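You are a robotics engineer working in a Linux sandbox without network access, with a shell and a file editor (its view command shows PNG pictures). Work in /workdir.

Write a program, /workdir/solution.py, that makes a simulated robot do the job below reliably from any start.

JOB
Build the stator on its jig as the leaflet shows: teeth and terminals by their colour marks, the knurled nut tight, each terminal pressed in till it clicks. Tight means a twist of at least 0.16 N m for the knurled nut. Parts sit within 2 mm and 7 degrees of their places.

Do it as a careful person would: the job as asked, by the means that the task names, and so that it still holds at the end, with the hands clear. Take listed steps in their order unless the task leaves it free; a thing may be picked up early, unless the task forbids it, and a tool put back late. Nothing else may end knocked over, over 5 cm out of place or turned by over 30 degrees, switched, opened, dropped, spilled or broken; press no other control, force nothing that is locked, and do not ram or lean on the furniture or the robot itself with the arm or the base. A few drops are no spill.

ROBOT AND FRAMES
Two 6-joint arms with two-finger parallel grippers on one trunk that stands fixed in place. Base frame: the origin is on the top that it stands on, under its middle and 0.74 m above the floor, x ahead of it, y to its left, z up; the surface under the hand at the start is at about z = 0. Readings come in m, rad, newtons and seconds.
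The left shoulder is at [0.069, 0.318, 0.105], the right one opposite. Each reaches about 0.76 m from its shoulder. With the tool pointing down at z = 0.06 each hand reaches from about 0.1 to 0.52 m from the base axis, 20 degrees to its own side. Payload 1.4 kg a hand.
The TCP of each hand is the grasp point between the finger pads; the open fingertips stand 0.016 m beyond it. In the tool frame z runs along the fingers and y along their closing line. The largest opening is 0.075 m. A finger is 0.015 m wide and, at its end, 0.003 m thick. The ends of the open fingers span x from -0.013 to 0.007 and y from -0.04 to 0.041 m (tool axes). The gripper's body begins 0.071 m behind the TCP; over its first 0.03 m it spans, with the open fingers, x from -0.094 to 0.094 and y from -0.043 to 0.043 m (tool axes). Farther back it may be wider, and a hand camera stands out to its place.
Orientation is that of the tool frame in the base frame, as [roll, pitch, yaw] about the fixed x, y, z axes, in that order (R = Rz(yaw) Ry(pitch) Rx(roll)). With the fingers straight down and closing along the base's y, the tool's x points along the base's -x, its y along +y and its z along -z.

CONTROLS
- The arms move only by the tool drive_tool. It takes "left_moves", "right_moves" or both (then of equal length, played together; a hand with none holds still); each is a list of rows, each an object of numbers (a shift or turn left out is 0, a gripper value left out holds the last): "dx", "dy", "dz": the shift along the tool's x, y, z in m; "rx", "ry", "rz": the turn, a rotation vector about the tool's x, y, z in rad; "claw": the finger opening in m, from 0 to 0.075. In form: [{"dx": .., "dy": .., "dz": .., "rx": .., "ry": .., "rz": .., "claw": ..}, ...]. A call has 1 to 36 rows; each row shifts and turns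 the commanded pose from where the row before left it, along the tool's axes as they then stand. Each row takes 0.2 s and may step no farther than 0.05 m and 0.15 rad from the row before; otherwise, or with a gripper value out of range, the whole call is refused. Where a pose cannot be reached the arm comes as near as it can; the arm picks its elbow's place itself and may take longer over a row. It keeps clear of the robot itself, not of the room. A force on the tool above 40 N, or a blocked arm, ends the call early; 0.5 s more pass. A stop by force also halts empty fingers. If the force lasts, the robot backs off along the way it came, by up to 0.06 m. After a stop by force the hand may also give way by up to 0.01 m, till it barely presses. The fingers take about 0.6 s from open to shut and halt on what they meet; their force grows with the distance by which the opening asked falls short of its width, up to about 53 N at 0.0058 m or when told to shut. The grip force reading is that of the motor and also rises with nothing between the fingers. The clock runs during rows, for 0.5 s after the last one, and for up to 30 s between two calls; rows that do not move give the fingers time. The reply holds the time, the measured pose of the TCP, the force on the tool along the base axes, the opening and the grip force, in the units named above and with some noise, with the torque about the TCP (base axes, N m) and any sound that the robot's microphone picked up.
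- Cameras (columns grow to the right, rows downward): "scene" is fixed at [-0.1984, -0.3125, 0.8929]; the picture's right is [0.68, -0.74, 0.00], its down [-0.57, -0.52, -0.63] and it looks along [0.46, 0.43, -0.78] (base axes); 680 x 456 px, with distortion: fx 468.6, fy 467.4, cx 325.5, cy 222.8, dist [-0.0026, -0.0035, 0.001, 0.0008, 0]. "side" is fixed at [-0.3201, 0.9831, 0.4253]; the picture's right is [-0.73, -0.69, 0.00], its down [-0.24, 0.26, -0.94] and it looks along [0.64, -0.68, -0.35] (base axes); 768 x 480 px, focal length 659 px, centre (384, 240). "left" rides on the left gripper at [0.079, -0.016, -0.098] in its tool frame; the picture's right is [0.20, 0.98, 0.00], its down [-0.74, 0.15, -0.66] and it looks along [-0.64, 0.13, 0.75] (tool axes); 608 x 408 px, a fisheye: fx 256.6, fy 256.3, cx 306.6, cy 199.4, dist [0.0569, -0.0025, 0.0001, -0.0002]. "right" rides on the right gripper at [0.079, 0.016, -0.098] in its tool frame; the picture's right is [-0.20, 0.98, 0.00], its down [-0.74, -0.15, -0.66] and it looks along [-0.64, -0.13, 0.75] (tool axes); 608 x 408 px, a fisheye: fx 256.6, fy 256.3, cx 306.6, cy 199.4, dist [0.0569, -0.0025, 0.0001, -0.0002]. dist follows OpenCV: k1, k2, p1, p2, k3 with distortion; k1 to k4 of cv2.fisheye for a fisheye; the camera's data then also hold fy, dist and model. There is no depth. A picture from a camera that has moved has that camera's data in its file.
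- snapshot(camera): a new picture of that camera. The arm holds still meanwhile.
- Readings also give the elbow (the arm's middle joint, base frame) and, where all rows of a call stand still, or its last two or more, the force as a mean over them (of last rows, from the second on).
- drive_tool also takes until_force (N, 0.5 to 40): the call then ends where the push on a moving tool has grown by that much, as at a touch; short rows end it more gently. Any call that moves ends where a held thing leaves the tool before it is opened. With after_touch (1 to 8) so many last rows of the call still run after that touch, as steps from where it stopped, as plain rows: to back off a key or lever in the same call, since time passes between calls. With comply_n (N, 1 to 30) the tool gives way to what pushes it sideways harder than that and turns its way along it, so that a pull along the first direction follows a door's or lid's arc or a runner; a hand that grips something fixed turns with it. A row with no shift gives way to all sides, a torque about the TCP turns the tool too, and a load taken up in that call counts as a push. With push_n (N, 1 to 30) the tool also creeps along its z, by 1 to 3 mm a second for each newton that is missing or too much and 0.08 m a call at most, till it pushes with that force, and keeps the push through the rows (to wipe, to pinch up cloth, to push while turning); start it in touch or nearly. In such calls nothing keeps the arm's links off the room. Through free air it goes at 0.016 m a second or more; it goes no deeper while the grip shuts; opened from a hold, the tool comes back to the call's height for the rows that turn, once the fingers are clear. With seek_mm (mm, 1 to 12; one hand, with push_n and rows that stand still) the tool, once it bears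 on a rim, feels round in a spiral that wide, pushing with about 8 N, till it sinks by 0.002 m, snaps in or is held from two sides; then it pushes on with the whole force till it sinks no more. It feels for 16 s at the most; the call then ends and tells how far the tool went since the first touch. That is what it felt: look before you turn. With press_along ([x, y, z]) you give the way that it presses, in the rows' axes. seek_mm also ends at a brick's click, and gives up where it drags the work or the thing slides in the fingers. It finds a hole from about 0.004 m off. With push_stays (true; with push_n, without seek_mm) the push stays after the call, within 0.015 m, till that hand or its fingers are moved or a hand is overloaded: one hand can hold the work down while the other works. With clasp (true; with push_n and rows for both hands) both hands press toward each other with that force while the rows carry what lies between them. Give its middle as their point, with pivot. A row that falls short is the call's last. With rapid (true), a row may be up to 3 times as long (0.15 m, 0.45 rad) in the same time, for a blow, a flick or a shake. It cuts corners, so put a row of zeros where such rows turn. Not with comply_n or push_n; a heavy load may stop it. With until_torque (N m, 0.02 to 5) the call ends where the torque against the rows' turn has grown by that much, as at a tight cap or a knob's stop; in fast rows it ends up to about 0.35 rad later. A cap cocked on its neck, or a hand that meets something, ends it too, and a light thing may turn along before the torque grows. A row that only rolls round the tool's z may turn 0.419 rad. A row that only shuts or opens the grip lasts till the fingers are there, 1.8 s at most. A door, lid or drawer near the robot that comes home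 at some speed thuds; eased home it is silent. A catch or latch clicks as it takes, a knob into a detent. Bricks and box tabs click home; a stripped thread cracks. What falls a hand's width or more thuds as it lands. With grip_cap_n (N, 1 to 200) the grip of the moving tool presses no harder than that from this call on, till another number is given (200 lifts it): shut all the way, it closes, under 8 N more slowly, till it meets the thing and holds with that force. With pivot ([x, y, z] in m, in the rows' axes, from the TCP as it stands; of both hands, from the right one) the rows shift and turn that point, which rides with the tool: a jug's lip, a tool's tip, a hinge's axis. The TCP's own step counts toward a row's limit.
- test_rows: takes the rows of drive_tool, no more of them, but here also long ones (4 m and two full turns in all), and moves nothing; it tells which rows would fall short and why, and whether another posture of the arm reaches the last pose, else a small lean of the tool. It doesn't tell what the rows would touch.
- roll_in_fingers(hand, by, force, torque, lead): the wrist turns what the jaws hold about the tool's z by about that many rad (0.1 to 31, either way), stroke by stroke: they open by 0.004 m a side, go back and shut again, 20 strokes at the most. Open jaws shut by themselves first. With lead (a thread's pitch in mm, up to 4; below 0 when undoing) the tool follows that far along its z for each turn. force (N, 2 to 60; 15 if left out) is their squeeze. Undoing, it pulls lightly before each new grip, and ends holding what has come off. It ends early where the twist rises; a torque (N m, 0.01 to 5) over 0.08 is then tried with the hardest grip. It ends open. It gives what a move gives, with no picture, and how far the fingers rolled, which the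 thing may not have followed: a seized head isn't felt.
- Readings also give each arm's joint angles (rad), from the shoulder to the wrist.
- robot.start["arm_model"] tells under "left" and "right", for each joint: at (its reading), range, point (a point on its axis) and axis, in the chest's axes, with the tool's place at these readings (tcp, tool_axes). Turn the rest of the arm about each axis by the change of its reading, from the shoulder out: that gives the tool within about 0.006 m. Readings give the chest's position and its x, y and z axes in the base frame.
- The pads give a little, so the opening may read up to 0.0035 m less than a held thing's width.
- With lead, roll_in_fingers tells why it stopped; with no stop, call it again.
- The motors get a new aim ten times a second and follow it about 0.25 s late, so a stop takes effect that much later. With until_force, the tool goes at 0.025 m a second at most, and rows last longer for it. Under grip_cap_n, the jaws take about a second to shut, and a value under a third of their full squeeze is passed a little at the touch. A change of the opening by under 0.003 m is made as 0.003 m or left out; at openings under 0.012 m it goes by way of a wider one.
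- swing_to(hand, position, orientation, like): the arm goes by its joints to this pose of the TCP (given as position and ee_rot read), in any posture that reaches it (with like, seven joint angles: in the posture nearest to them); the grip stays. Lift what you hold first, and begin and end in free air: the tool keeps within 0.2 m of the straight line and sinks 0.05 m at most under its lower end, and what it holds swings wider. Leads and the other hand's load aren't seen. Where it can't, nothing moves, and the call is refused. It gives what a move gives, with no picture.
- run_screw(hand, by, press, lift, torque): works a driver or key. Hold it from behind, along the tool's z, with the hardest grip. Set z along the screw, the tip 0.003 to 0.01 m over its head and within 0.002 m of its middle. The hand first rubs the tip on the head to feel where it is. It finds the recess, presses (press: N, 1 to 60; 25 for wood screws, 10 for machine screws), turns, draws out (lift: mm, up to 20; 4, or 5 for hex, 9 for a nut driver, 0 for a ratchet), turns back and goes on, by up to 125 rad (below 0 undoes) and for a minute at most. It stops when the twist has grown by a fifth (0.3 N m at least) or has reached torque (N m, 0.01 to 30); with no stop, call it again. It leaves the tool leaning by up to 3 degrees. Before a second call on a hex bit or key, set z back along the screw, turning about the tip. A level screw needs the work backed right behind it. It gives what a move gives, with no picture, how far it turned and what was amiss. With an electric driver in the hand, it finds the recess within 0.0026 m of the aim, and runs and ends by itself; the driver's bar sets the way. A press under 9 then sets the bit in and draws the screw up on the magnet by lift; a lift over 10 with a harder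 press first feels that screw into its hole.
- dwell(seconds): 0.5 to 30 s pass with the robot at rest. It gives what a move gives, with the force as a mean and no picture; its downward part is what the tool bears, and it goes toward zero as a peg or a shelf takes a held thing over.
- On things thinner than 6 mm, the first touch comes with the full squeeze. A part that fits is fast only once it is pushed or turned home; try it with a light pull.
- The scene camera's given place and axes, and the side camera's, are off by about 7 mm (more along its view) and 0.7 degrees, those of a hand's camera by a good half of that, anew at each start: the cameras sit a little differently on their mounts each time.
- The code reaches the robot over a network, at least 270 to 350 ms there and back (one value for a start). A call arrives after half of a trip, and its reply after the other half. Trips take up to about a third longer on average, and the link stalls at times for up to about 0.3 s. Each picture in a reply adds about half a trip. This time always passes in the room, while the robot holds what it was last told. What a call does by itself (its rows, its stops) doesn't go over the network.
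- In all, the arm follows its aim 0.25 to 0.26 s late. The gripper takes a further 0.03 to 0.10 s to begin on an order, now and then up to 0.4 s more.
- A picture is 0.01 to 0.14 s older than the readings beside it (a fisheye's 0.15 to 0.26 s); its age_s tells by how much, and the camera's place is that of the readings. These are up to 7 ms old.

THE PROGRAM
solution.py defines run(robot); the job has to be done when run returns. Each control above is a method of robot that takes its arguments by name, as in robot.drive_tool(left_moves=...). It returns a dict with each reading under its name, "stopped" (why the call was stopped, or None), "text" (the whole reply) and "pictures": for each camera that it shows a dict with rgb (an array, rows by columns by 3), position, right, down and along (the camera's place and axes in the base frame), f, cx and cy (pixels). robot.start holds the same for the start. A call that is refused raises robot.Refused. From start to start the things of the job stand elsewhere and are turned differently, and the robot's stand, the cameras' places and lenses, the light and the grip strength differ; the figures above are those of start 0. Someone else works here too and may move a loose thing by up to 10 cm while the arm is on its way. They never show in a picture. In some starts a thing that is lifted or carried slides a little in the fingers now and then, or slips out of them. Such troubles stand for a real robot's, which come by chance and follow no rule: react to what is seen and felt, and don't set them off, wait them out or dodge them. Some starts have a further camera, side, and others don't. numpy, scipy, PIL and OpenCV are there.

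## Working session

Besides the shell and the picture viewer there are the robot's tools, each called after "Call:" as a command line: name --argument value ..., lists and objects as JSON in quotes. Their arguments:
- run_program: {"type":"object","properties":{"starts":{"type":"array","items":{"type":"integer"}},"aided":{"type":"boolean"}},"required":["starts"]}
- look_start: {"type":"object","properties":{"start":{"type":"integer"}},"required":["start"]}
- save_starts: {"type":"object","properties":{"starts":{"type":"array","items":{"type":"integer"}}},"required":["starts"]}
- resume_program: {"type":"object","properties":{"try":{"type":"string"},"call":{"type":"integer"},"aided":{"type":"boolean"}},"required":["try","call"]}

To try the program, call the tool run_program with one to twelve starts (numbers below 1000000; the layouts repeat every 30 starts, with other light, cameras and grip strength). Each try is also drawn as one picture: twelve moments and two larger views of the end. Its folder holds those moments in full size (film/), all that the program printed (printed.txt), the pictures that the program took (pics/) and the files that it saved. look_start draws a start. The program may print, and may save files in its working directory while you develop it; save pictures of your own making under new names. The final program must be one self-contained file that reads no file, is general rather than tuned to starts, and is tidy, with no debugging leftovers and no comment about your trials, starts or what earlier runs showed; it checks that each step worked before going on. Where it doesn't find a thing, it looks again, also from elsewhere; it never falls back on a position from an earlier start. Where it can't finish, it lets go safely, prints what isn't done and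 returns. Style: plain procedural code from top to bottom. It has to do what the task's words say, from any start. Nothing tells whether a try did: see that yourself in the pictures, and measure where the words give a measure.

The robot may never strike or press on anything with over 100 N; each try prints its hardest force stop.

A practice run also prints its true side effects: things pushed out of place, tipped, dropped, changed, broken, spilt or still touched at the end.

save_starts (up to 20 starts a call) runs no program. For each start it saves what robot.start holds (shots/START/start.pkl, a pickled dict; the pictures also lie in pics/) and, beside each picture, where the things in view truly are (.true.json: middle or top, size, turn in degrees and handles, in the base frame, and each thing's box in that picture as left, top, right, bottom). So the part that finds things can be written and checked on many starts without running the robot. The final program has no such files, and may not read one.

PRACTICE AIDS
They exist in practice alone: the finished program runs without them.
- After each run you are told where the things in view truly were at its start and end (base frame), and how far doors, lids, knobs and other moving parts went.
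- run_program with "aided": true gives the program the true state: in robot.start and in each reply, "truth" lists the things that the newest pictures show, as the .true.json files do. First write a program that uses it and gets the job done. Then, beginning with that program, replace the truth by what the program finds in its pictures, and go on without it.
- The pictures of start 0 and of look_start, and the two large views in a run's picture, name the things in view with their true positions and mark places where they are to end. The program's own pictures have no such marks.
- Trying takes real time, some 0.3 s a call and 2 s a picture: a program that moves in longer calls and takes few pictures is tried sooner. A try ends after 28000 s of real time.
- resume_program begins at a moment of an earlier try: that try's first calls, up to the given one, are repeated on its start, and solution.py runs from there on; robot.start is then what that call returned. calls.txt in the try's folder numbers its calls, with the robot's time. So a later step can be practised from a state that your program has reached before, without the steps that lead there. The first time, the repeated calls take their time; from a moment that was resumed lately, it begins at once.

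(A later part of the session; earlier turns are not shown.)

```bash
cd /workdir; cat src/g_survey.py src/h_planning.py
```

```text
# ---------------------------------------------------------------- the survey

SWEEP = [(1.1, 0.16, 0.16, 0.0), (0.3, 0.16, 0.16, 0.0), (-0.45, 0.16, 0.16, 0.0), (-1.2, 0.16, 0.16, 0.0),
         (-1.0, 0.3, 0.21, 0.3), (-0.35, 0.3, 0.21, 0.3), (0.3, 0.3, 0.21, 0.3), (0.95, 0.3, 0.21, 0.3)]


def calibration_postures(hand, jig, count):
    """Postures as unlike one another as can be, from which the hand's camera sees the jig."""
    facing = -SIDE[hand] * np.arctan2(*(inv(foot(hand)) @ jig)[[1, 0], 3])
    q = np.random.default_rng(0).uniform([facing - 0.8, -0.6, 0.5, -0.2, 0.8, -1.9], [facing + 0.8, 1.0, 2.3, 1.46, 2.35, 1.9], (30000, 6))
    tool = forward(hand, q)
    camera = tool @ mount(hand)
    distance = norm(camera[:, :3, 3] - jig[:3, 3], axis=1)
    fair = (camera[:, 2, 3] > 0.5 * distance) & (tool[:, 2, 2] < -0.6) & (tool[:, 2, 3] < 0.3) & (tool[:, 1, 3] * SIDE[hand] > -0.08)
    q, camera, distance = q[fair], camera[fair], distance[fair]
    fair = sample(cv2.erode(open_pixels(hand, 0.075), np.ones((25, 25))), project(apply(inv(camera) @ jig, MARKS))).sum(1) > 10.5
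    q, distance = q[fair], distance[fair]
    fair = clearance(hand, q, 0.075, FIXTURES, rough=True, floor=OVER_ALL - 0.02) > 0.02
    q = q[fair][np.argsort(distance[fair])[:120]]
    chosen = list(q[:1])
    while 0 < len(chosen) < count:
        chosen.append(q[norm((q[:, None] - chosen) * [1, 1, 1, 1, 1.3, 0.5], axis=2).min(1).argmax()])
    return sorted(chosen, key=lambda q: q[5])


def robot_fixtures():
    """The trunk, whose pole leans back, and the arms' feet."""
    trunk = [rod(51, 0, 46, sides=16), box(-36, 36, 36, 46, 64), rod(33, 64, 100, sides=16), np.r_[rod(22, 90, 100, sides=12), rod(22, 440, 450, -120, sides=12)]]
    stand = [box(-42, 28, 101, 0, 4), rod(33, 0, 60, sides=16), lathe([(33, 55), (44, 80), (44, 130)], sides=16)]
    return [body([(corners, DARK) for corners in solids], pose) for solids, pose in ((trunk, np.eye(4)), (stand, foot('left')), (stand, foot('right')))]


def sweep(robot, astray):
    """Pictures of the whole table from both hands, with the jig's marks in them."""
    views = []
    for hand in SIDE:
        park(robot, other_hand(hand))
        for heading, *place in SWEEP:
            travel(robot, hand, posture(hand, heading + astray, *place))
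            views.append(look(robot, hand))
            views[-1]['marks'] = find_marks(views[-1])
    return views


def survey(robot):
    """Find the jig, calibrate the arms on it, and find the things. False if the jig doesn't show."""
    FIXTURES[:] = robot_fixtures() + [body([(box(465, 700, 900, 0, 450), DARK)], np.eye(4))]
    for hand in SIDE:
        note(robot.start, hand, guided=True)
    for hand in SIDE:
        glide(robot, hand, tool_pose(hand, posture(hand, -ARM[hand]['aim'][0], 0.24, 0.19, 0.2)), speed=0.15, opening=0.075)
    views = []
    for astray in (0.0, 0.2, -0.2):
        views += sweep(robot, astray)
        if any(view['marks'] for view in views):
            break
    else:
        return False
    tools = {hand: measure_fingertips(hand, [v for v in views if v['hand'] == hand])[0] for hand in SIDE}
    jig, _ = calibrate(views, tools)
    for hand in SIDE:
        park(robot, other_hand(hand))
        for goal in calibration_postures(hand, jig, 7):
            travel(robot, hand, goal)
            views.append(look(robot, hand))
            views[-1]['marks'] = find_marks(views[-1])
    jig, misfit = calibrate(views, tools)
    dbg('jig', jig[:2, 3], misfit)
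    balance_colours([develop(view) for view in views], jig)
    views = [develop(view) for view in views]
    JIG['pose'], LEAFLET['pose'] = jig, find_leaflet(views, jig)
    FIXTURES[:] = robot_fixtures() + [JIG, FIXTURES[-1] if LEAFLET['pose'] is None else LEAFLET]
    list_things()
    find_things(views, jig[:2, 3], TABLE)
    if any(t['pose'] is None for t in THINGS):
        search(robot, views)
    CRUISE['height'] = OVER_TEETH
    return True


# ---------------------------------------------------------------- grips, and which hand takes a thing where

HOVER = 0.025
ELBOW_ROOM = 0.012    # how much wider than a thing the fingers open to take it
NARROW = 0.006    # the opening for pushing a thing
TOOTH_FACES = [(0, 0, 0.0127, 0.01, 0.0255), (np.pi, 0, 0.0087, 0.0195, 0.0255),    # turn, offset, top, depth and width of a hold on each side
               (np.pi / 2, 0.002, 0.0127, 0.017, 0.0214), (-np.pi / 2, 0.002, 0.0127, 0.017, 0.0214)]
PAD = np.array([(x, 0, 15.7 - up) for up in range(30) for x in np.arange(6.7, -4.2 - 0.92 * up, -0.9)]) * MM
BASES = np.array([np.zeros(3)] + [foot(hand)[:3, 3] for hand in SIDE])    # of the trunk and the arms
STAND_GUARDS = [body([(lathe([(20, -108), (40, -92), (50, -65), (50, 65), (40, 92), (20, 108)], sides=12), DARK)],
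                     foot(hand) @ shift(z=0.047) @ rx(np.pi / 2)) for hand in SIDE]    # what the robot keeps its hands out of
FUMBLES = []    # where a thing could not be taken, and with which grip


def pinch(places, degrees, depth, width, cost=0.0, best=15, final=True):
    """Grips that reach depth down from the top of each place and close along its y, tilted about that line."""
    tilts = np.radians(degrees)
    turned = DOWN @ ry(-tilts)
    pads = apply(turned, PAD)
    lowest = pads[..., 2].min(1)
    aside = np.average(pads[..., 0], 1, pads[..., 2] < lowest[:, None] + depth)
    tools = compose(places, shift(-aside, 0, -depth - lowest) @ turned)
    costs = np.resize(cost + 0.4 * (tilts - np.radians(best)) ** 2, len(tools))
    return [dict(tool=tool, width=width, cost=c, final=final) for tool, c in zip(tools, costs)]


def list_grips(kind):
    """The ways to hold a kind of thing; only the final ones will do to build it in."""
    tilts, both, crosswise = np.arange(-20, 55, 10), rz(around(2)), rz(around(2) + np.pi / 2)
    if kind == 'tooth':
        head = shift(z=0.0605)
        grips = (pinch(head @ crosswise, np.arange(-5, 40, 10), 0.0095, 0.0129)
                 + pinch(head @ crosswise, [-50, -40, -30, -20, 45, 55, 65], 0.0095, 0.0129, final=False)
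                 + pinch(head @ both, np.arange(-55, 70, 10), 0.009, 0.0143, 0.1, final=False))
        for up, x, top, depth, width in TOOTH_FACES:
            face = shift(x) @ rz(up) @ ry(np.pi / 2) @ shift(z=top)
            grips += pinch(shift(z=0.036) @ face @ both, np.arange(-50, 55, 10), depth, width, 0.15, final=False)
            grips += pinch(shift(z=0.03025) @ face @ crosswise, [-20, 0, 20, 40], 0.018, 0.0605, 0.6, final=False)
        return grips
    if kind == 'terminal':
        belly = shift(-0.006, 0, 0.0205) @ ry(-np.pi / 2)
        return (pinch(belly @ rz(np.pi), [44, 47, 50], 0.0105, 0.0117, best=50) + pinch(belly @ both, np.arange(-35, 50, 10), 0.0105, 0.0117, final=False)
                + pinch(shift(z=-0.0032) @ belly @ crosswise, np.arange(-35, 50, 10), 0.0105, 0.0346, 0.6, final=False))
    if kind == 'sleeve':
        return (pinch(compose(both @ shift(0.074, 0, 0.03), both), tilts, 0.02, 0.014)
                + pinch(compose(rz(around(12)) @ shift(0, 0.0558, 0.03), both), tilts, 0.02, 0.0063, 0.1, final=False))
    top, depth, width = dict(mandrel=(0.0645, 0.011, 0.0228), board=(0.0153, 0.0105, 0.0362), nut=(0.0204, 0.013, 0.0292))[kind]
    boss = shift(z=top) @ rz(around(24 if kind == 'board' else 12))
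    if kind == 'nut':
        either_end, belly = np.r_[boss, rx(np.pi) @ rz(around(12))], shift(-0.0146, 0, 0.0125) @ ry(-np.pi / 2)
        return (pinch(boss, [0], depth, width, best=0) + pinch(belly @ both, np.arange(-30, 40, 10), 0.021, width, final=False)
                + pinch(either_end, [-40, -35, -15, 5, 15, 25, 35, 50, 55], depth, width, final=False))
    grips = pinch(boss, tilts, depth, width) + pinch(boss, tilts + 5, depth, width, final=False)
    if kind == 'mandrel':
        grips += pinch(shift(-0.0293, 0, 0.026) @ ry(-np.pi / 2) @ both, np.arange(-50, 55, 10), 0.04, 0.0586, 0.2, final=False)
    return grips


def usable_grips(thing):
    """The grips at which the hand touches the thing with its pads alone, as arrays."""
    model = thing['model']
    if 'grips' not in model:
        grips = [g for g in list_grips(thing['kind']) for balls in [np.r_[hand_balls(g['width'] + 3 * MM), hand_balls(g['width'] + ELBOW_ROOM + 3 * MM)]]
                 if gap_to([dict(model=model, pose=inv(g['tool']))], balls[None, :, :3], balls[:, 3])[0] > 0]
        model['grips'] = {key: np.array([g[key] for g in grips]) for key in grips[0]}
    return model['grips']


def ease(q):
    """How far a posture is from the joints' limits, from the stretched arm and from one so folded that the hand meets it."""
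    folded = q[..., 2] + 0.51 * q[..., 3] + 0.25 * np.exp(-q[..., 5] ** 2)
    return np.minimum(slack(q), np.nan_to_num(np.minimum(q[..., 2] - 0.42, 3.22 - folded), nan=-1.0))


def free_spots(thing, count=45):
    """Poses, spread over the table, in which a thing could be set down for a while."""
    cells = grid(np.arange(0.13, 0.47, 0.015), JIG['pose'][1, 3] + np.arange(-0.5, 0.5, 0.015), [0.005])
    shunned = [(base, 0.19) for base in BASES] + [(fumble['place'], 0.05) for fumble in FUMBLES]
    cells = cells[np.all([norm((cells - place)[:, :2], axis=1) > distance for place, distance in shunned], axis=0)]
    radius = norm(thing['model']['hull'][:, :2], axis=1).max() + (0.04 if thing['kind'] == 'tooth' else 0.015)
    room = gap_to(surroundings(thing), cells[:, None], enough=radius + 0.02) - radius
    fair = room > min(0, np.sort(room)[-3 * count])
    cells, room = cells[fair], room[fair]
    chosen = [room.argmax()]
    while len(chosen) < min(count, len(cells)):
        chosen.append((norm(cells[:, None] - cells[chosen], axis=2).min(1) + room).argmax())
    rests = [FALLEN_TERMINAL if thing['kind'] == 'terminal' else np.eye(4)]
    if thing['kind'] == 'tooth' and not is_upright(thing['pose']):
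        rests.append(max((lying(*side) for side in TOOTH_SIDES), key=lambda rest: rest[2, :3] @ thing['pose'][2, :3]))
    if thing['kind'] in FALLEN and not is_upright(thing['pose']):
        rests.append(FALLEN[thing['kind']])
    return compose(shift(*cells[chosen, :2].T), compose(rz(around(12)), np.array(rests)))


def reach_costs(hand, tools):
    """The cost of reaching tool poses (places x steps on the way there x grips), and the postures."""
    q = joints_for(hand, tools)
    room, distance = ease(q).min(1), norm(tools[:, -1, :, :2, 3] - foot(hand)[:2, 3], axis=-1)
    return np.where(room > 0.03, 0.4 * np.clip(1 - room / 0.2, 0, 1) ** 2 + 0.5 * np.abs(distance - 0.27), np.inf), q


def crowding(hand, q, openings, bodies, least=1.5 * MM):
    """The cost of coming near to the bodies with the hand in these postures (steps x grips x joints)."""
    gaps = np.zeros(len(openings))
    for opening in set(openings):
        these = openings == opening
        gaps[these] = clearance(hand, q[:, these].reshape(-1, 6), opening, bodies, floor=-0.006).reshape(len(q), -1).min(0)
    return np.where(gaps > least, 0.6 * np.clip(1 - (gaps - least) / 0.008, 0, 1) ** 2, np.inf)


def nearness_to_robot(hand, q):
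    """The cost of postures that the robot may not allow, with the hand near an arm's stand or near the parked arm."""
    balls = hand_balls(0.03, rough=True)
    gaps = np.minimum(gap_to(STAND_GUARDS, apply(forward(hand, q), balls[:, :3]), balls[:, 3]) + 0.003,
                      gap_between_arms(hand, q, parked(other_hand(hand))) - 0.012)
    return 100 * np.maximum(0.01 - gaps, 0)


def hiding(hand, q, bodies):
    """The cost of postures in which something stands between the hand's camera and its fingertips."""
    sight = np.linspace([0, 0, 0.011], mount(hand)[:3, 3], 12)[3:]
    return 200 * np.clip(0.007 - gap_to(bodies, apply(tool_pose(hand, q), sight)), 0, 0.007)


def movable(things):
    return [t for t in things if t.get('kind') not in (None, *FLAT) and not t['fitted']]


def immovable(things):
    return [t for t in things if not movable([t])]


def fumbles_with(thing):
    return [fumble for fumble in FUMBLES if fumble['kind'] == thing['kind'] and norm(fumble['place'] - middle(thing)) < 0.02]


def ways_to_take(thing):
    """The poses that a thing may be thought to have, each with the room between the open fingers and a cost."""
    turns = rz(around(24 if thing['kind'] == 'terminal' and is_upright(thing['pose']) else 1))
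    return [dict(thing=thing, pose=pose, room=room, cost=cost) for pose in thing['pose'] @ turns for room, cost in ((ELBOW_ROOM, 0.0), (0.0055, 1.0))]


def cheapest_chain(costs, ends, starts):
    """Carries (hand, from, to, grip) from one of the first places to an end, and their cost; costs are by hand, place and grip."""
    to_go = np.where(ends, 0.0, np.inf)
    for _ in range(4):
        onward = (costs + to_go[:, None])[:, starts:]
        total = 1 + costs + onward.min(1, keepdims=True)
        to_go = np.where(ends, 0.0, total.min((0, 2)))
    node, steps = to_go[:starts].argmin(), []
    while np.isfinite(to_go[node]) and not ends[node] and len(steps) < 5:
        h, g = np.unravel_index(total[:, node].argmin(), total[:, node].shape)
        steps.append((h, node, starts + onward[h, :, g].argmin(), g))
        node = steps[-1][2]
    return steps, to_go[:starts].min()


def first_carry(things, stops, goals, lead_in, building):
    """The first carry on the cheapest way to bring one of these like things to one of the goals, by way of the stops if need be.
    For building, the way may be blocked by loose things, which the carry then names."""
    grips, hover, starts = usable_grips(things[0]), shift(z=np.array([HOVER, HOVER / 2, 0])), [way for t in things for way in ways_to_take(t)]
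    ways = np.r_[hover @ np.r_[[start['pose'] for start in starts], stops][:, None], [[goal @ lead_in, hover[0] @ goal, goal] for goal in goals]]
    ends, rooms = np.arange(len(ways)) >= len(ways) - len(goals), np.full(len(ways), ELBOW_ROOM)
    rooms[:len(starts)], rooms[ends & building] = [start['room'] for start in starts], 0.0
    openings = grips['width'] + rooms[:, None]
    costs, postures = map(np.array, zip(*[reach_costs(hand, ways[:, :, None] @ grips['tool']) for hand in SIDE]))
    costs += grips['cost'] / 2
    costs[:, (ends & building)[:, None] & ~grips['final'] | (openings > 0.075)] = np.inf
    for node, start in enumerate(starts):
        costs[:, node] += start['cost']
        for h, g in [fumble['grip'] for fumble in fumbles_with(start['thing'])]:
            costs[h, node] += 0.2 + 1.2 * np.exp(-(norm(grips['tool'] - grips['tool'][g], axis=(1, 2)) / 0.35) ** 2)
    checked = set()
    while (chain := cheapest_chain(costs, ends, len(starts)))[0]:
        (h, first, second, g), thing = chain[0][0], starts[chain[0][0][1]]['thing']
        others, fresh = surroundings(thing), {(h, node) for h, a, b, _ in chain[0] for node in (a, b)} - checked
        if not fresh:
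            hand = list(SIDE)[h]
            gaps = [clearance(hand, postures[h, first, :, g], openings[first, g], [t], floor=-1.0).min() for t in movable(others)]
            return dict(starts[first], hand=hand, grip=(h, g), tool=grips['tool'][g], width=grips['width'][g], opening=openings[first, g],
                        target=ways[second, -1], final=ends[second] and building, cost=chain[1],
                        blocker=movable(others)[np.argmin(gaps)] if min(gaps, default=1) <= 1.5 * MM else None)
        for h, node in fresh:
            hand, usable, final = list(SIDE)[h], np.isfinite(costs[h, node]), ends[node] and building
            q, opening = postures[h, node][:, usable], openings[node, usable]
            cost = crowding(hand, q, opening, others, -0.5 * MM if final else 1.5 * MM)
            if node < len(starts) and building:
                cost = np.minimum(cost, crowding(hand, q, opening, immovable(others)) + 2.2)
            costs[h, node, usable] += cost + nearness_to_robot(hand, q[-1]) + (0 if final else hiding(hand, q[-1], others))
        checked |= fresh
    return None


def clearing(thing, beside):
    """The carry that takes a loose thing well away from another, if there is one."""
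    spots = free_spots(thing)
    return first_carry([thing], spots[:0], spots[norm(spots[:, :3, 3] - middle(beside), axis=1) > 0.13], shift(z=HOVER), False)


def is_cornered(thing, step):
    return step is None or step['cost'] > 6.0 or sum(fumble['tried'] for fumble in fumbles_with(thing)) > 2


def plan(things, goals, lead_in):
    """The thing to move next and its carry, if it has one: one of these like things, to a goal or to a free spot for a new grip,
    or a thing that is in their way."""
    step = first_carry(things, np.zeros((0, 4, 4)), goals, lead_in, True)
    if step is None or step['cost'] > 3.0:
        step = first_carry(things, free_spots(min(things, key=lambda t: middle(t)[2])), goals, lead_in, True)
    thing = step['thing'] if step else things[np.random.randint(len(things))]
    if step and step['blocker']:
        thing, step = step['blocker'], clearing(step['blocker'], thing)
    for other in movable(surroundings(thing)) if is_cornered(thing, step) else []:
        if norm(middle(other) - middle(thing)) < 0.085 and not is_cornered(other, carry := clearing(other, thing)):
            return other, carry
    return thing, step


def cramping(place, others):
    """The cost of leaving a thing at this place."""
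    from_robot = norm((place - BASES)[:, :2], axis=1).min()
    return (40 * max(0.15 - from_robot, 0) + 15 * (0.07 - gap_to(others, place[None, None], enough=0.07)[0])
            + 20 * abs(place[0] - np.clip(place[0], 0.1, 0.45)) + sum(norm(place - fumble['place']) < 0.03 for fumble in FUMBLES))


def list_nudges(thing):
    """Ways to push a thing out of a corner with the fingertips, the best first: the hand, and the tool's poses from above it to the end."""
    place, points, others = middle(thing), apply(thing['pose'], thing['model']['outer']), surroundings(thing)
    pokes = compose(compose(rz(around(12)), ry(np.radians([0, 15, 28, 40, 50]))), DOWN @ rz(around(8))) @ shift(z=-0.0157)
    pokes = shift(z=heights(thing).min() + MM - apply(pokes, hand_balls(NARROW)[:, :3])[..., 2].min(1)) @ pokes
    options = []
    for push in np.concatenate([rz(around(16))[:, :3, 0] * length for length in (0.05, 0.085)]):
        track = points + [0, 0, 0.003] + push * np.linspace(0, 1, 8)[:, None, None]
        gaps = gap_to(immovable(others), track)
        if gaps.min() < min(gaps[0], 0.0) - 0.002 or gaps[0] < -0.015:
            continue
        behind = (place - unit(push) * (((place - points) @ unit(push)).max() + 0.013)) * [1, 1, 0]
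        tools = shift(*(behind + np.array([[0, 0, HOVER], 0 * push, push / 2, push])).T)[:, None] @ pokes
        for hand in SIDE:
            (costs,), (q,) = reach_costs(hand, tools[None])
            in_view = sample(open_pixels(hand, 0.03), project(apply(inv(tools[0] @ mount(hand)), place[None])[:, 0])) > 0.99
            usable = np.nonzero(np.isfinite(costs) & in_view)[0]
            if len(usable):
                q, opening = q[:, usable], np.full(len(usable), NARROW)
                costs = costs[usable] + crowding(hand, q, opening, others) + crowding(hand, q[:2], opening, [thing])
                costs += np.max([nearness_to_robot(hand, stage) for stage in q[1:]], 0) + 0.3 * np.random.random(len(usable))
                costs += cramping(place + push, others) + 2 * (gap_to(movable(others), track[1:]).min() < 0)
                options += [(costs[i], hand, tools[:, usable[i]]) for i in np.argsort(costs)[:3] if np.isfinite(costs[i])]
    dbg('nudges', [(round(o[0], 1), o[1][0]) for o in sorted(options, key=lambda option: option[0])[:8]], len(options))
    return [option[1:] for option in sorted(options, key=lambda option: option[0])]
```

```bash
cd /workdir; cat src/i_handling.py src/l_job.py
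```

```text
# ---------------------------------------------------------------- taking and putting down

def lose(thing):
    thing.update(pose=None, near=middle(thing), sure=False, fitted=False)


def search(robot, views=()):
    """Look again for the things whose places aren't known: first from nearby, then all over the table."""
    lost = [t for t in THINGS if t['pose'] is None]
    spots = [t['near'] for t in lost if t['near'] is not None]
    centre, views = (spots[0] if spots else JIG['pose'][:3, 3]), list(views)
    stations = [(hand, posture(hand, heading + np.random.uniform(-0.15, 0.15), *place)) for hand in SIDE for heading, *place in SWEEP]
    stations.sort(key=lambda s: norm(apply(forward(*s) @ mount(s[0]), np.array([0, 0, 0.25])) - centre))
    CRUISE['height'] = OVER_ALL
    for group, patch in ((stations[:4], (centre[:2], (0.17, 0.17))), (stations[4:], (JIG['pose'][:2, 3], TABLE))):
        for hand, goal in sorted(group, key=lambda s: (s[0], s[1][0])):
            park(robot, other_hand(hand))
            travel(robot, hand, goal, 0.075)
            views.append(look(robot, hand))
        find_things(views, *patch)
        dbg('search', [(t['name'], t['pose'] is not None and middle(t).round(3), round(t['merit'], 2)) for t in lost])
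        if all(t['pose'] is not None for t in lost if t['near'] is not None) and spots:
            break
    for thing in lost:
        thing['near'] = None
    CRUISE['height'] = OVER_TEETH


def inspect(robot, hand, thing, unsure=0.005, earlier=()):
    """Look at a resting thing from close by and bring its pose up to date. Gives the picture."""
    before = thing['pose']  # dev
    view = look(robot, hand)
    support, share = settle(thing, [*earlier, view], unsure, True)
    dbg('inspect', thing['name'], support, share, mm(inv(before) @ thing['pose']), truth_near(thing))
    if support < 0.2 or share < max(0.25, 0.75 - support):
        lose(thing)
        raise Mishap(f"the {thing['name']} isn't where it was seen")
    return view


def viewpoint(thing, hands, earlier=()):
    """A hand and its posture for seeing a long thing side-on, and otherwise than the earlier pictures do; None if there is none."""
    place, options = middle(thing), []
    tools = shift(*place) @ compose(compose(rz(around(12)), ry(np.radians(np.arange(-70, 35, 14)))), DOWN @ shift(z=np.array([-0.045, -0.075])))
    for hand in hands:
        q, sight = joints_for(hand, tools), unit((tools @ mount(hand))[:, :3, 3] - place)
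        costs = np.abs(sight @ thing['pose'][:3, 2]) + 8 * norm(tools[:, :3, 3] - place, axis=1) + 2 * norm(place - foot(hand)[:3, 3])
        costs += 0.1 * norm(q - ARM[hand]['aim'], axis=1) + 0.15 * np.random.random(len(q))
        costs -= 30 * gap_to(surroundings(thing), place + sight[:, None] * np.linspace(0.03, 0.11, 9)[:, None], enough=0.015)
        for view in earlier:
            costs += 1.5 * np.exp(-(norm(sight - unit(view['camera'][:3, 3] - place), axis=1) / 0.6) ** 2)
        q, costs = q[ease(q) > 0.1], costs[ease(q) > 0.1]
        if len(q):
            clear = clearance(hand, q, 0.045, surroundings()) > 0.012
            options += zip(costs[clear], [hand] * len(q), q[clear].tolist())
    return min(options)[1:] if options else None


def study(robot, thing):
    """Make sure from two sides how a long thing lies."""
    hands, views = tuple(SIDE), []
    while len(views) < 2 and (found := viewpoint(thing, hands, views)):
        hand, goal = found
        park(robot, other_hand(hand))
        travel(robot, hand, np.array(goal), 0.045)
        hands, views = [hand], views + [inspect(robot, hand, thing, earlier=views)]
    thing['sure'] = len(views) == 2


def built_in(*without):
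    return [(t['model'], t['pose']) for t in THINGS if t['fitted'] and not any(t is other for other in without)]


def regard_load(hand, view, unsure=1.0):
    """Measure how the thing lies in the fingers: near where it was, or farther off if it has slid. False if it doesn't look as it should.
    A terminal shows end-on, so that its lean can't be told and its edges may mislead; only its colour tells that it has slid."""
    arm = ARM[hand]
    model, pose, end_on = arm['holds']['model'], view['tool'] @ arm['grip'], arm['holds']['kind'] == 'terminal'
    spread = np.r_[0.0015, 0.0006, 0.0015, [0.005] * 3 if end_on else [0.012, 0.05, 0.015]]
    poses, supports = zip(*[fit(model, pose, [view], spread * size, view['tool'] @ shift(z=0.011), built_in()) for size in (unsure, 3.0)])
    shares = agreement(model, np.array(poses), [view])[0]
    best = np.argmax((shares + [0.08, 0]) if end_on else (supports + 0.4 * shares + [0.05, 0]))
    dbg('load', best, np.round(supports, 2), shares.round(2), mm(inv(pose) @ poses[best]))
    arm['grip'] = inv(view['tool']) @ poses[best]
    return supports[best] > 0.15


def fingertip_height(tool):
    return apply(tool, hand_balls(0.02)[:, :3])[:, 2].min()


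def held(hand):
    return here(hand) @ ARM[hand]['grip']


def carry(robot, hand, *poses, **options):
    """Move the held thing through these poses."""
    return glide(robot, hand, *[pose @ inv(ARM[hand]['grip']) for pose in poses], **options)


def rise(robot, hand):
    """Lift the hand straight up, till its fingers are above the loose things beside them."""
    tool = here(hand)
    tops = [heights(t).max() for t in movable(surroundings()) if norm((middle(t) - tool[:3, 3])[:2]) < 0.04]
    more = max(tops, default=0.0) + 0.004 - fingertip_height(tool) - HOVER
    glide(robot, hand, *shift(z=HOVER + np.array([0.0, more] if more > 0 else [0.0])) @ tool, speed=0.06)


def touch_down(robot, hand, pose):
    """Lower the tool through a pose till it meets something, by 9 mm too deep at most."""
    home_in(robot, hand, shift(z=0.009) @ pose, 1.5 * MM, 2)
    for depth in (0.0, 0.003, 0.006, 0.009):
        glide(robot, hand, shift(z=-depth) @ pose, speed=0.025, touching=True)
        dbg('down', depth, (here(hand) - pose)[:3, 3].round(4), ARM[hand]['reply'][hand + '_ft_force'])
        if (here(hand) - pose)[2, 3] + depth > 2.5 * MM:
            break


def confirm(robot, hand, thing, unsure, within):
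    """Look whether a thing lies as it was thought to."""
    before = thing['pose']
    inspect(robot, hand, thing, unsure)
    moves = apply(thing['pose'], thing['model']['hull']) - apply(before, thing['model']['hull'])
    if norm(moves, axis=1).max() > 0.012 or norm(moves.mean(0)) > within:
        thing['sure'] = False
        raise Mishap(f"the {thing['name']} lies otherwise than it seemed")


def pick(robot, step):
    """Take a thing as planned and lift it. The try counts as a fumble till it has worked."""
    hand, thing, tool, arm = step['hand'], step['thing'], step['tool'], ARM[step['hand']]
    thing['pose'] = step['pose']
    FUMBLES.append(dict(kind=thing['kind'], place=middle(thing), grip=step['grip'], tried=False))
    if not allowed(robot, hand, shift(z=np.array([HOVER, -0.003])) @ thing['pose'] @ tool):
        raise Mishap(f"the {hand} arm would meet the robot on its way to the {thing['name']}")
    FUMBLES[-1]['tried'] = True
    go_to(robot, hand, shift(z=HOVER) @ thing['pose'] @ tool, step['opening'])
    confirm(robot, hand, thing, 0.005, 0.012)
    grasp = thing['pose'] @ tool
    home_in(robot, hand, shift(z=0.6 * HOVER) @ grasp, 2 * MM)
    if fingertip_height(grasp) < heights(thing).min() + 0.004:
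        touch_down(robot, hand, grasp)
        glide(robot, hand, shift(z=0.5 * MM) @ here(hand), speed=0.03, touching=True)
    else:
        home_in(robot, hand, grasp, 1.0 * MM)
    confirm(robot, hand, thing, 0.002, 0.005)
    off = untwist(inv(here(hand)) @ thing['pose'] @ tool)
    dbg('grip off', mm(twist(off)))
    if norm(off[:3]) > 6.5 * MM:
        raise Mishap(f"the fingers don't get round the {thing['name']}")
    set_opening(robot, hand, 0.0)
    dbg('shut', arm['width'], step['width'], arm['reply'][hand + '_grip_force'])
    if abs(arm['width'] + 1 * MM - step['width']) > 3.5 * MM:
        set_opening(robot, hand, step['opening'])
        thing['sure'] = False
        raise Mishap(f"the fingers missed the {thing['name']}")
    arm.update(holds=thing, grip=twist(off * [1, 0, 1, 0, 1, 0]) @ inv(tool))
    glide(robot, hand, shift(z=HOVER) @ grasp, speed=0.06)
    regard_load(hand, look(robot, hand))
    FUMBLES.pop()


def nudge(robot, thing):
    """Push a thing out of a corner, along the table. False if there is no way to."""
    for hand, tools in list_nudges(thing)[:30]:
        if allowed(robot, hand, tools):
            break
    else:
        return False
    before, push = middle(thing), (tools[-1] - tools[1])[:3, 3]
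    dbg('NUDGE', hand, thing['name'], before.round(3), push.round(3), tools[1][:3, 2].round(2))
    for fumble in fumbles_with(thing):
        fumble['tried'] = False
    FUMBLES.append(dict(kind=None, place=before))
    go_to(robot, hand, tools[0], NARROW)
    confirm(robot, hand, thing, 0.005, 0.012)
    touch_down(robot, hand, shift(*middle(thing) - before) @ tools[1])
    start = shift(z=MM) @ here(hand)
    glide(robot, hand, start, shift(*push) @ start, shift(*0.85 * push) @ start, speed=0.03, touching=True)
    dbg('pushed', mm(inv(shift(*0.85 * push) @ start) @ here(hand)), ARM[hand]['reply'][hand + '_ft_force'])
    thing['pose'] = shift(*push) @ thing['pose']
    rise(robot, hand)
    lose(thing)
    return True


def let_go(robot, hand, lift=0.0):
    """Take the load off the arm and open the fingers, at first so little that they steady the thing; then rise from it."""
    arm, pose = ARM[hand], held(hand)
    glide(robot, hand, shift(z=lift) @ here(hand), speed=0.03, touching=True)
    arm['holds']['pose'], arm['holds'] = pose, None
    for opening in arm['width'] + np.array([0.0045, 0.01]):
        set_opening(robot, hand, opening)
    rise(robot, hand)


def put_down(robot, hand, target):
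    """Lower the held thing till the table bears it, and let go. A standing tooth tips over easily, but least from a lean toward its back."""
    arm, thing = ARM[hand], ARM[hand]['holds']
    standing = thing['kind'] == 'tooth' and is_upright(target)
    go_to(robot, hand, shift(z=HOVER) @ target @ inv(arm['grip']))
    regard_load(hand, look(robot, hand))
    touch_down(robot, hand, target @ ry(0.04 * standing) @ inv(arm['grip']))
    let_go(robot, hand, 0.8 * MM * standing)
    thing['pose'] = shift(*(thing['pose'] - target)[:3, 3]) @ target
    inspect(robot, hand, thing)


def set_aside(robot, hand):
    """Put the held thing down on the handiest free spot, else back where it was taken."""
    arm, thing = ARM[hand], ARM[hand]['holds']
    spots = free_spots(thing)
    costs, postures = reach_costs(hand, (shift(z=np.array([HOVER, 0])) @ spots[:, None] @ inv(arm['grip']))[:, :, None])
    usable = np.isfinite(costs[:, 0])
    spots, costs, postures = spots[usable], costs[usable, 0], postures[usable, :, 0].swapaxes(0, 1)
    costs += crowding(hand, postures, np.full(len(spots), arm['width'] + ELBOW_ROOM), surroundings())
    costs += norm(spots[:, :3, 3] - [0.3, 0.2 * SIDE[hand], 0], axis=1)
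    put_down(robot, hand, spots[costs.argmin()] if np.isfinite(costs).any() else thing['pose'])




# ---------------------------------------------------------------- the job

TROUBLES = (Mishap, ValueError, IndexError)
ORDER = ('red tooth', 'yellow tooth', 'blue tooth', 'sleeve', 'mandrel', 'board', 'nut', 'blue terminal', 'yellow terminal', 'red terminal')


def loose(name):
    return [t for t in THINGS if t['name'] == name and not t['fitted']]


def goals_for(thing):
    """The poses in which a thing may end, the way from them to where building in begins, and the step that does it."""
    jig, board, kind = JIG['pose'], part_named('board')['pose'], thing['kind']
    if kind == 'tooth':
        pockets = jig @ rz(POCKET_ANGLES[MARK_COLOURS == thing['colour']]) @ shift(0.039, 0, 0.0154)
        return [goal for goal in pockets if all(norm(pose - goal) > 0.01 for _, pose in built_in())], shift(0.025, 0, 0.025), fit_tooth
    if kind == 'sleeve':
        return jig @ rz(np.pi / 2 + around(2)) @ shift(z=0.024), shift(z=0.064), fit_sleeve
    if kind == 'mandrel':
        return jig @ rz(around(12)) @ shift(z=0.024), shift(z=0.064), fit_mandrel
    if kind == 'board':
        return [jig @ BOARD_PLACE], shift(z=0.042), fit_board
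    if kind == 'nut':
        return board @ spot_on_board(thing) @ rz(around(12)), shift(z=0.025), fit_nut
    return board @ spot_on_board(thing) @ rz(around(24)), BESIDE_SOCKET, fit_terminal


def find_out(robot, name):
    """Look for what is needed to be known about the loose things of this name. Gives those that have been seen."""
    if any(t['pose'] is None and t['near'] is not None for t in THINGS) or all(t['pose'] is None for t in loose(name)):
        search(robot)
    things = [t for t in loose(name) if t['pose'] is not None]
    if not things:
        raise Mishap(f'no {name} is to be seen')
    if not any(is_upright(t['pose']) for t in things):
        for thing in things:
            if not thing['sure']:
                study(robot, thing)
    return things


def bring(robot, name):
    """Build in one thing of this name; or move it to where it can be taken better, or another out of its way."""
    things = find_out(robot, name)
    thing, step = plan(things, *goals_for(things[0])[:2])
    if is_cornered(thing, step): dbg('CORNERED', thing['name'], step and step['cost'])
    if is_cornered(thing, step) and nudge(robot, thing):
        return
    if step is None:
        lose(thing)
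        raise Mishap(f"there is no way to take the {thing['name']}")
    hand, goal = step['hand'], step['target']
    dbg('PLAN', hand, thing['name'], middle(thing).round(3), 'up' if is_upright(thing['pose']) else 'lying', int(step['grip'][1]), round(step['cost'], 1), 'FINAL' if step['final'] else goal[:3, 3].round(3))
    pick(robot, step)
    if not step['final']:
        put_down(robot, hand, goal)
        return
    _, lead_in, build_in = goals_for(thing)
    go_to(robot, hand, goal @ lead_in @ inv(ARM[hand]['grip']))
    if not build_in(robot, hand, goal):
        raise Mishap(f"the {name} doesn't go in")
    let_go(robot, hand)
    if thing['kind'] in ('nut', 'terminal'):
        goal = part_named('board')['pose'] @ spot_on_board(thing)
    thing.update(pose=goal, fitted=True, turned=0.0)
    if not sits_well(robot, hand, thing):
        lose(thing)
        raise Mishap(f"the {name} doesn't sit in its place")
    checkpoint('fitted ' + name)


def free_hands(robot):
    """After a mishap: lift the hands, and set down what they hold."""
    for hand, arm in ARM.items():
        if arm['holds'] and arm['holds']['fitted']:
            release_nut(robot, hand)
        if here(hand)[2, 3] < OVER_ALL:
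            rise(robot, hand)
        if arm['holds']:
            set_aside(robot, hand)


def not_done():
    """The steps that are still open, in their order."""
    nut = part_named('nut')
    steps = [name for name in ORDER for _ in loose(name)]
    if not (nut['fitted'] and nut['tight']):
        steps.insert(sum(name in ORDER[:7] for name in steps), 'tightening')
    return steps + ['setting the board true'] * (not part_named('board')['trued'])


def build(robot):
    """Work through the leaflet's steps, planning anew after each mishap."""
    upset, setbacks = False, 0
    while (steps := not_done()) and setbacks < 25:
        try:
            if upset:
                free_hands(robot)
            if steps[0] in ORDER:
                bring(robot, steps[0])
            elif steps[0] == 'tightening':
                tighten_nut(robot)
                align_board(robot, 1.5 * MM)
            else:
                part_named('board')['trued'] = align_board(robot, 1.0 * MM)
            upset = False
        except TROUBLES as trouble:
            print(trouble)
            dbg('MISHAP', trouble if isinstance(trouble, Mishap) else __import__('traceback').format_exc())
            upset = True
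        setbacks = 0 if len(not_done()) < len(steps) else setbacks + 1


def stand_back(robot):
    """Leave nothing in the hands, and take them clear of the work."""
    for _ in range(2):
        try:
            free_hands(robot)
            break
        except TROUBLES as trouble:
            print(trouble)
    for hand, arm in ARM.items():
        if arm['holds']:
            let_go(robot, hand)
        park(robot, hand)


def run(robot):
    if not survey(robot):
        print('The jig is not to be seen; nothing has been built.')
        return
    build(robot)
    stand_back(robot)
    print(f"Not done: {', '.join(not_done())}." if not_done() else 'The stator is built.')
```

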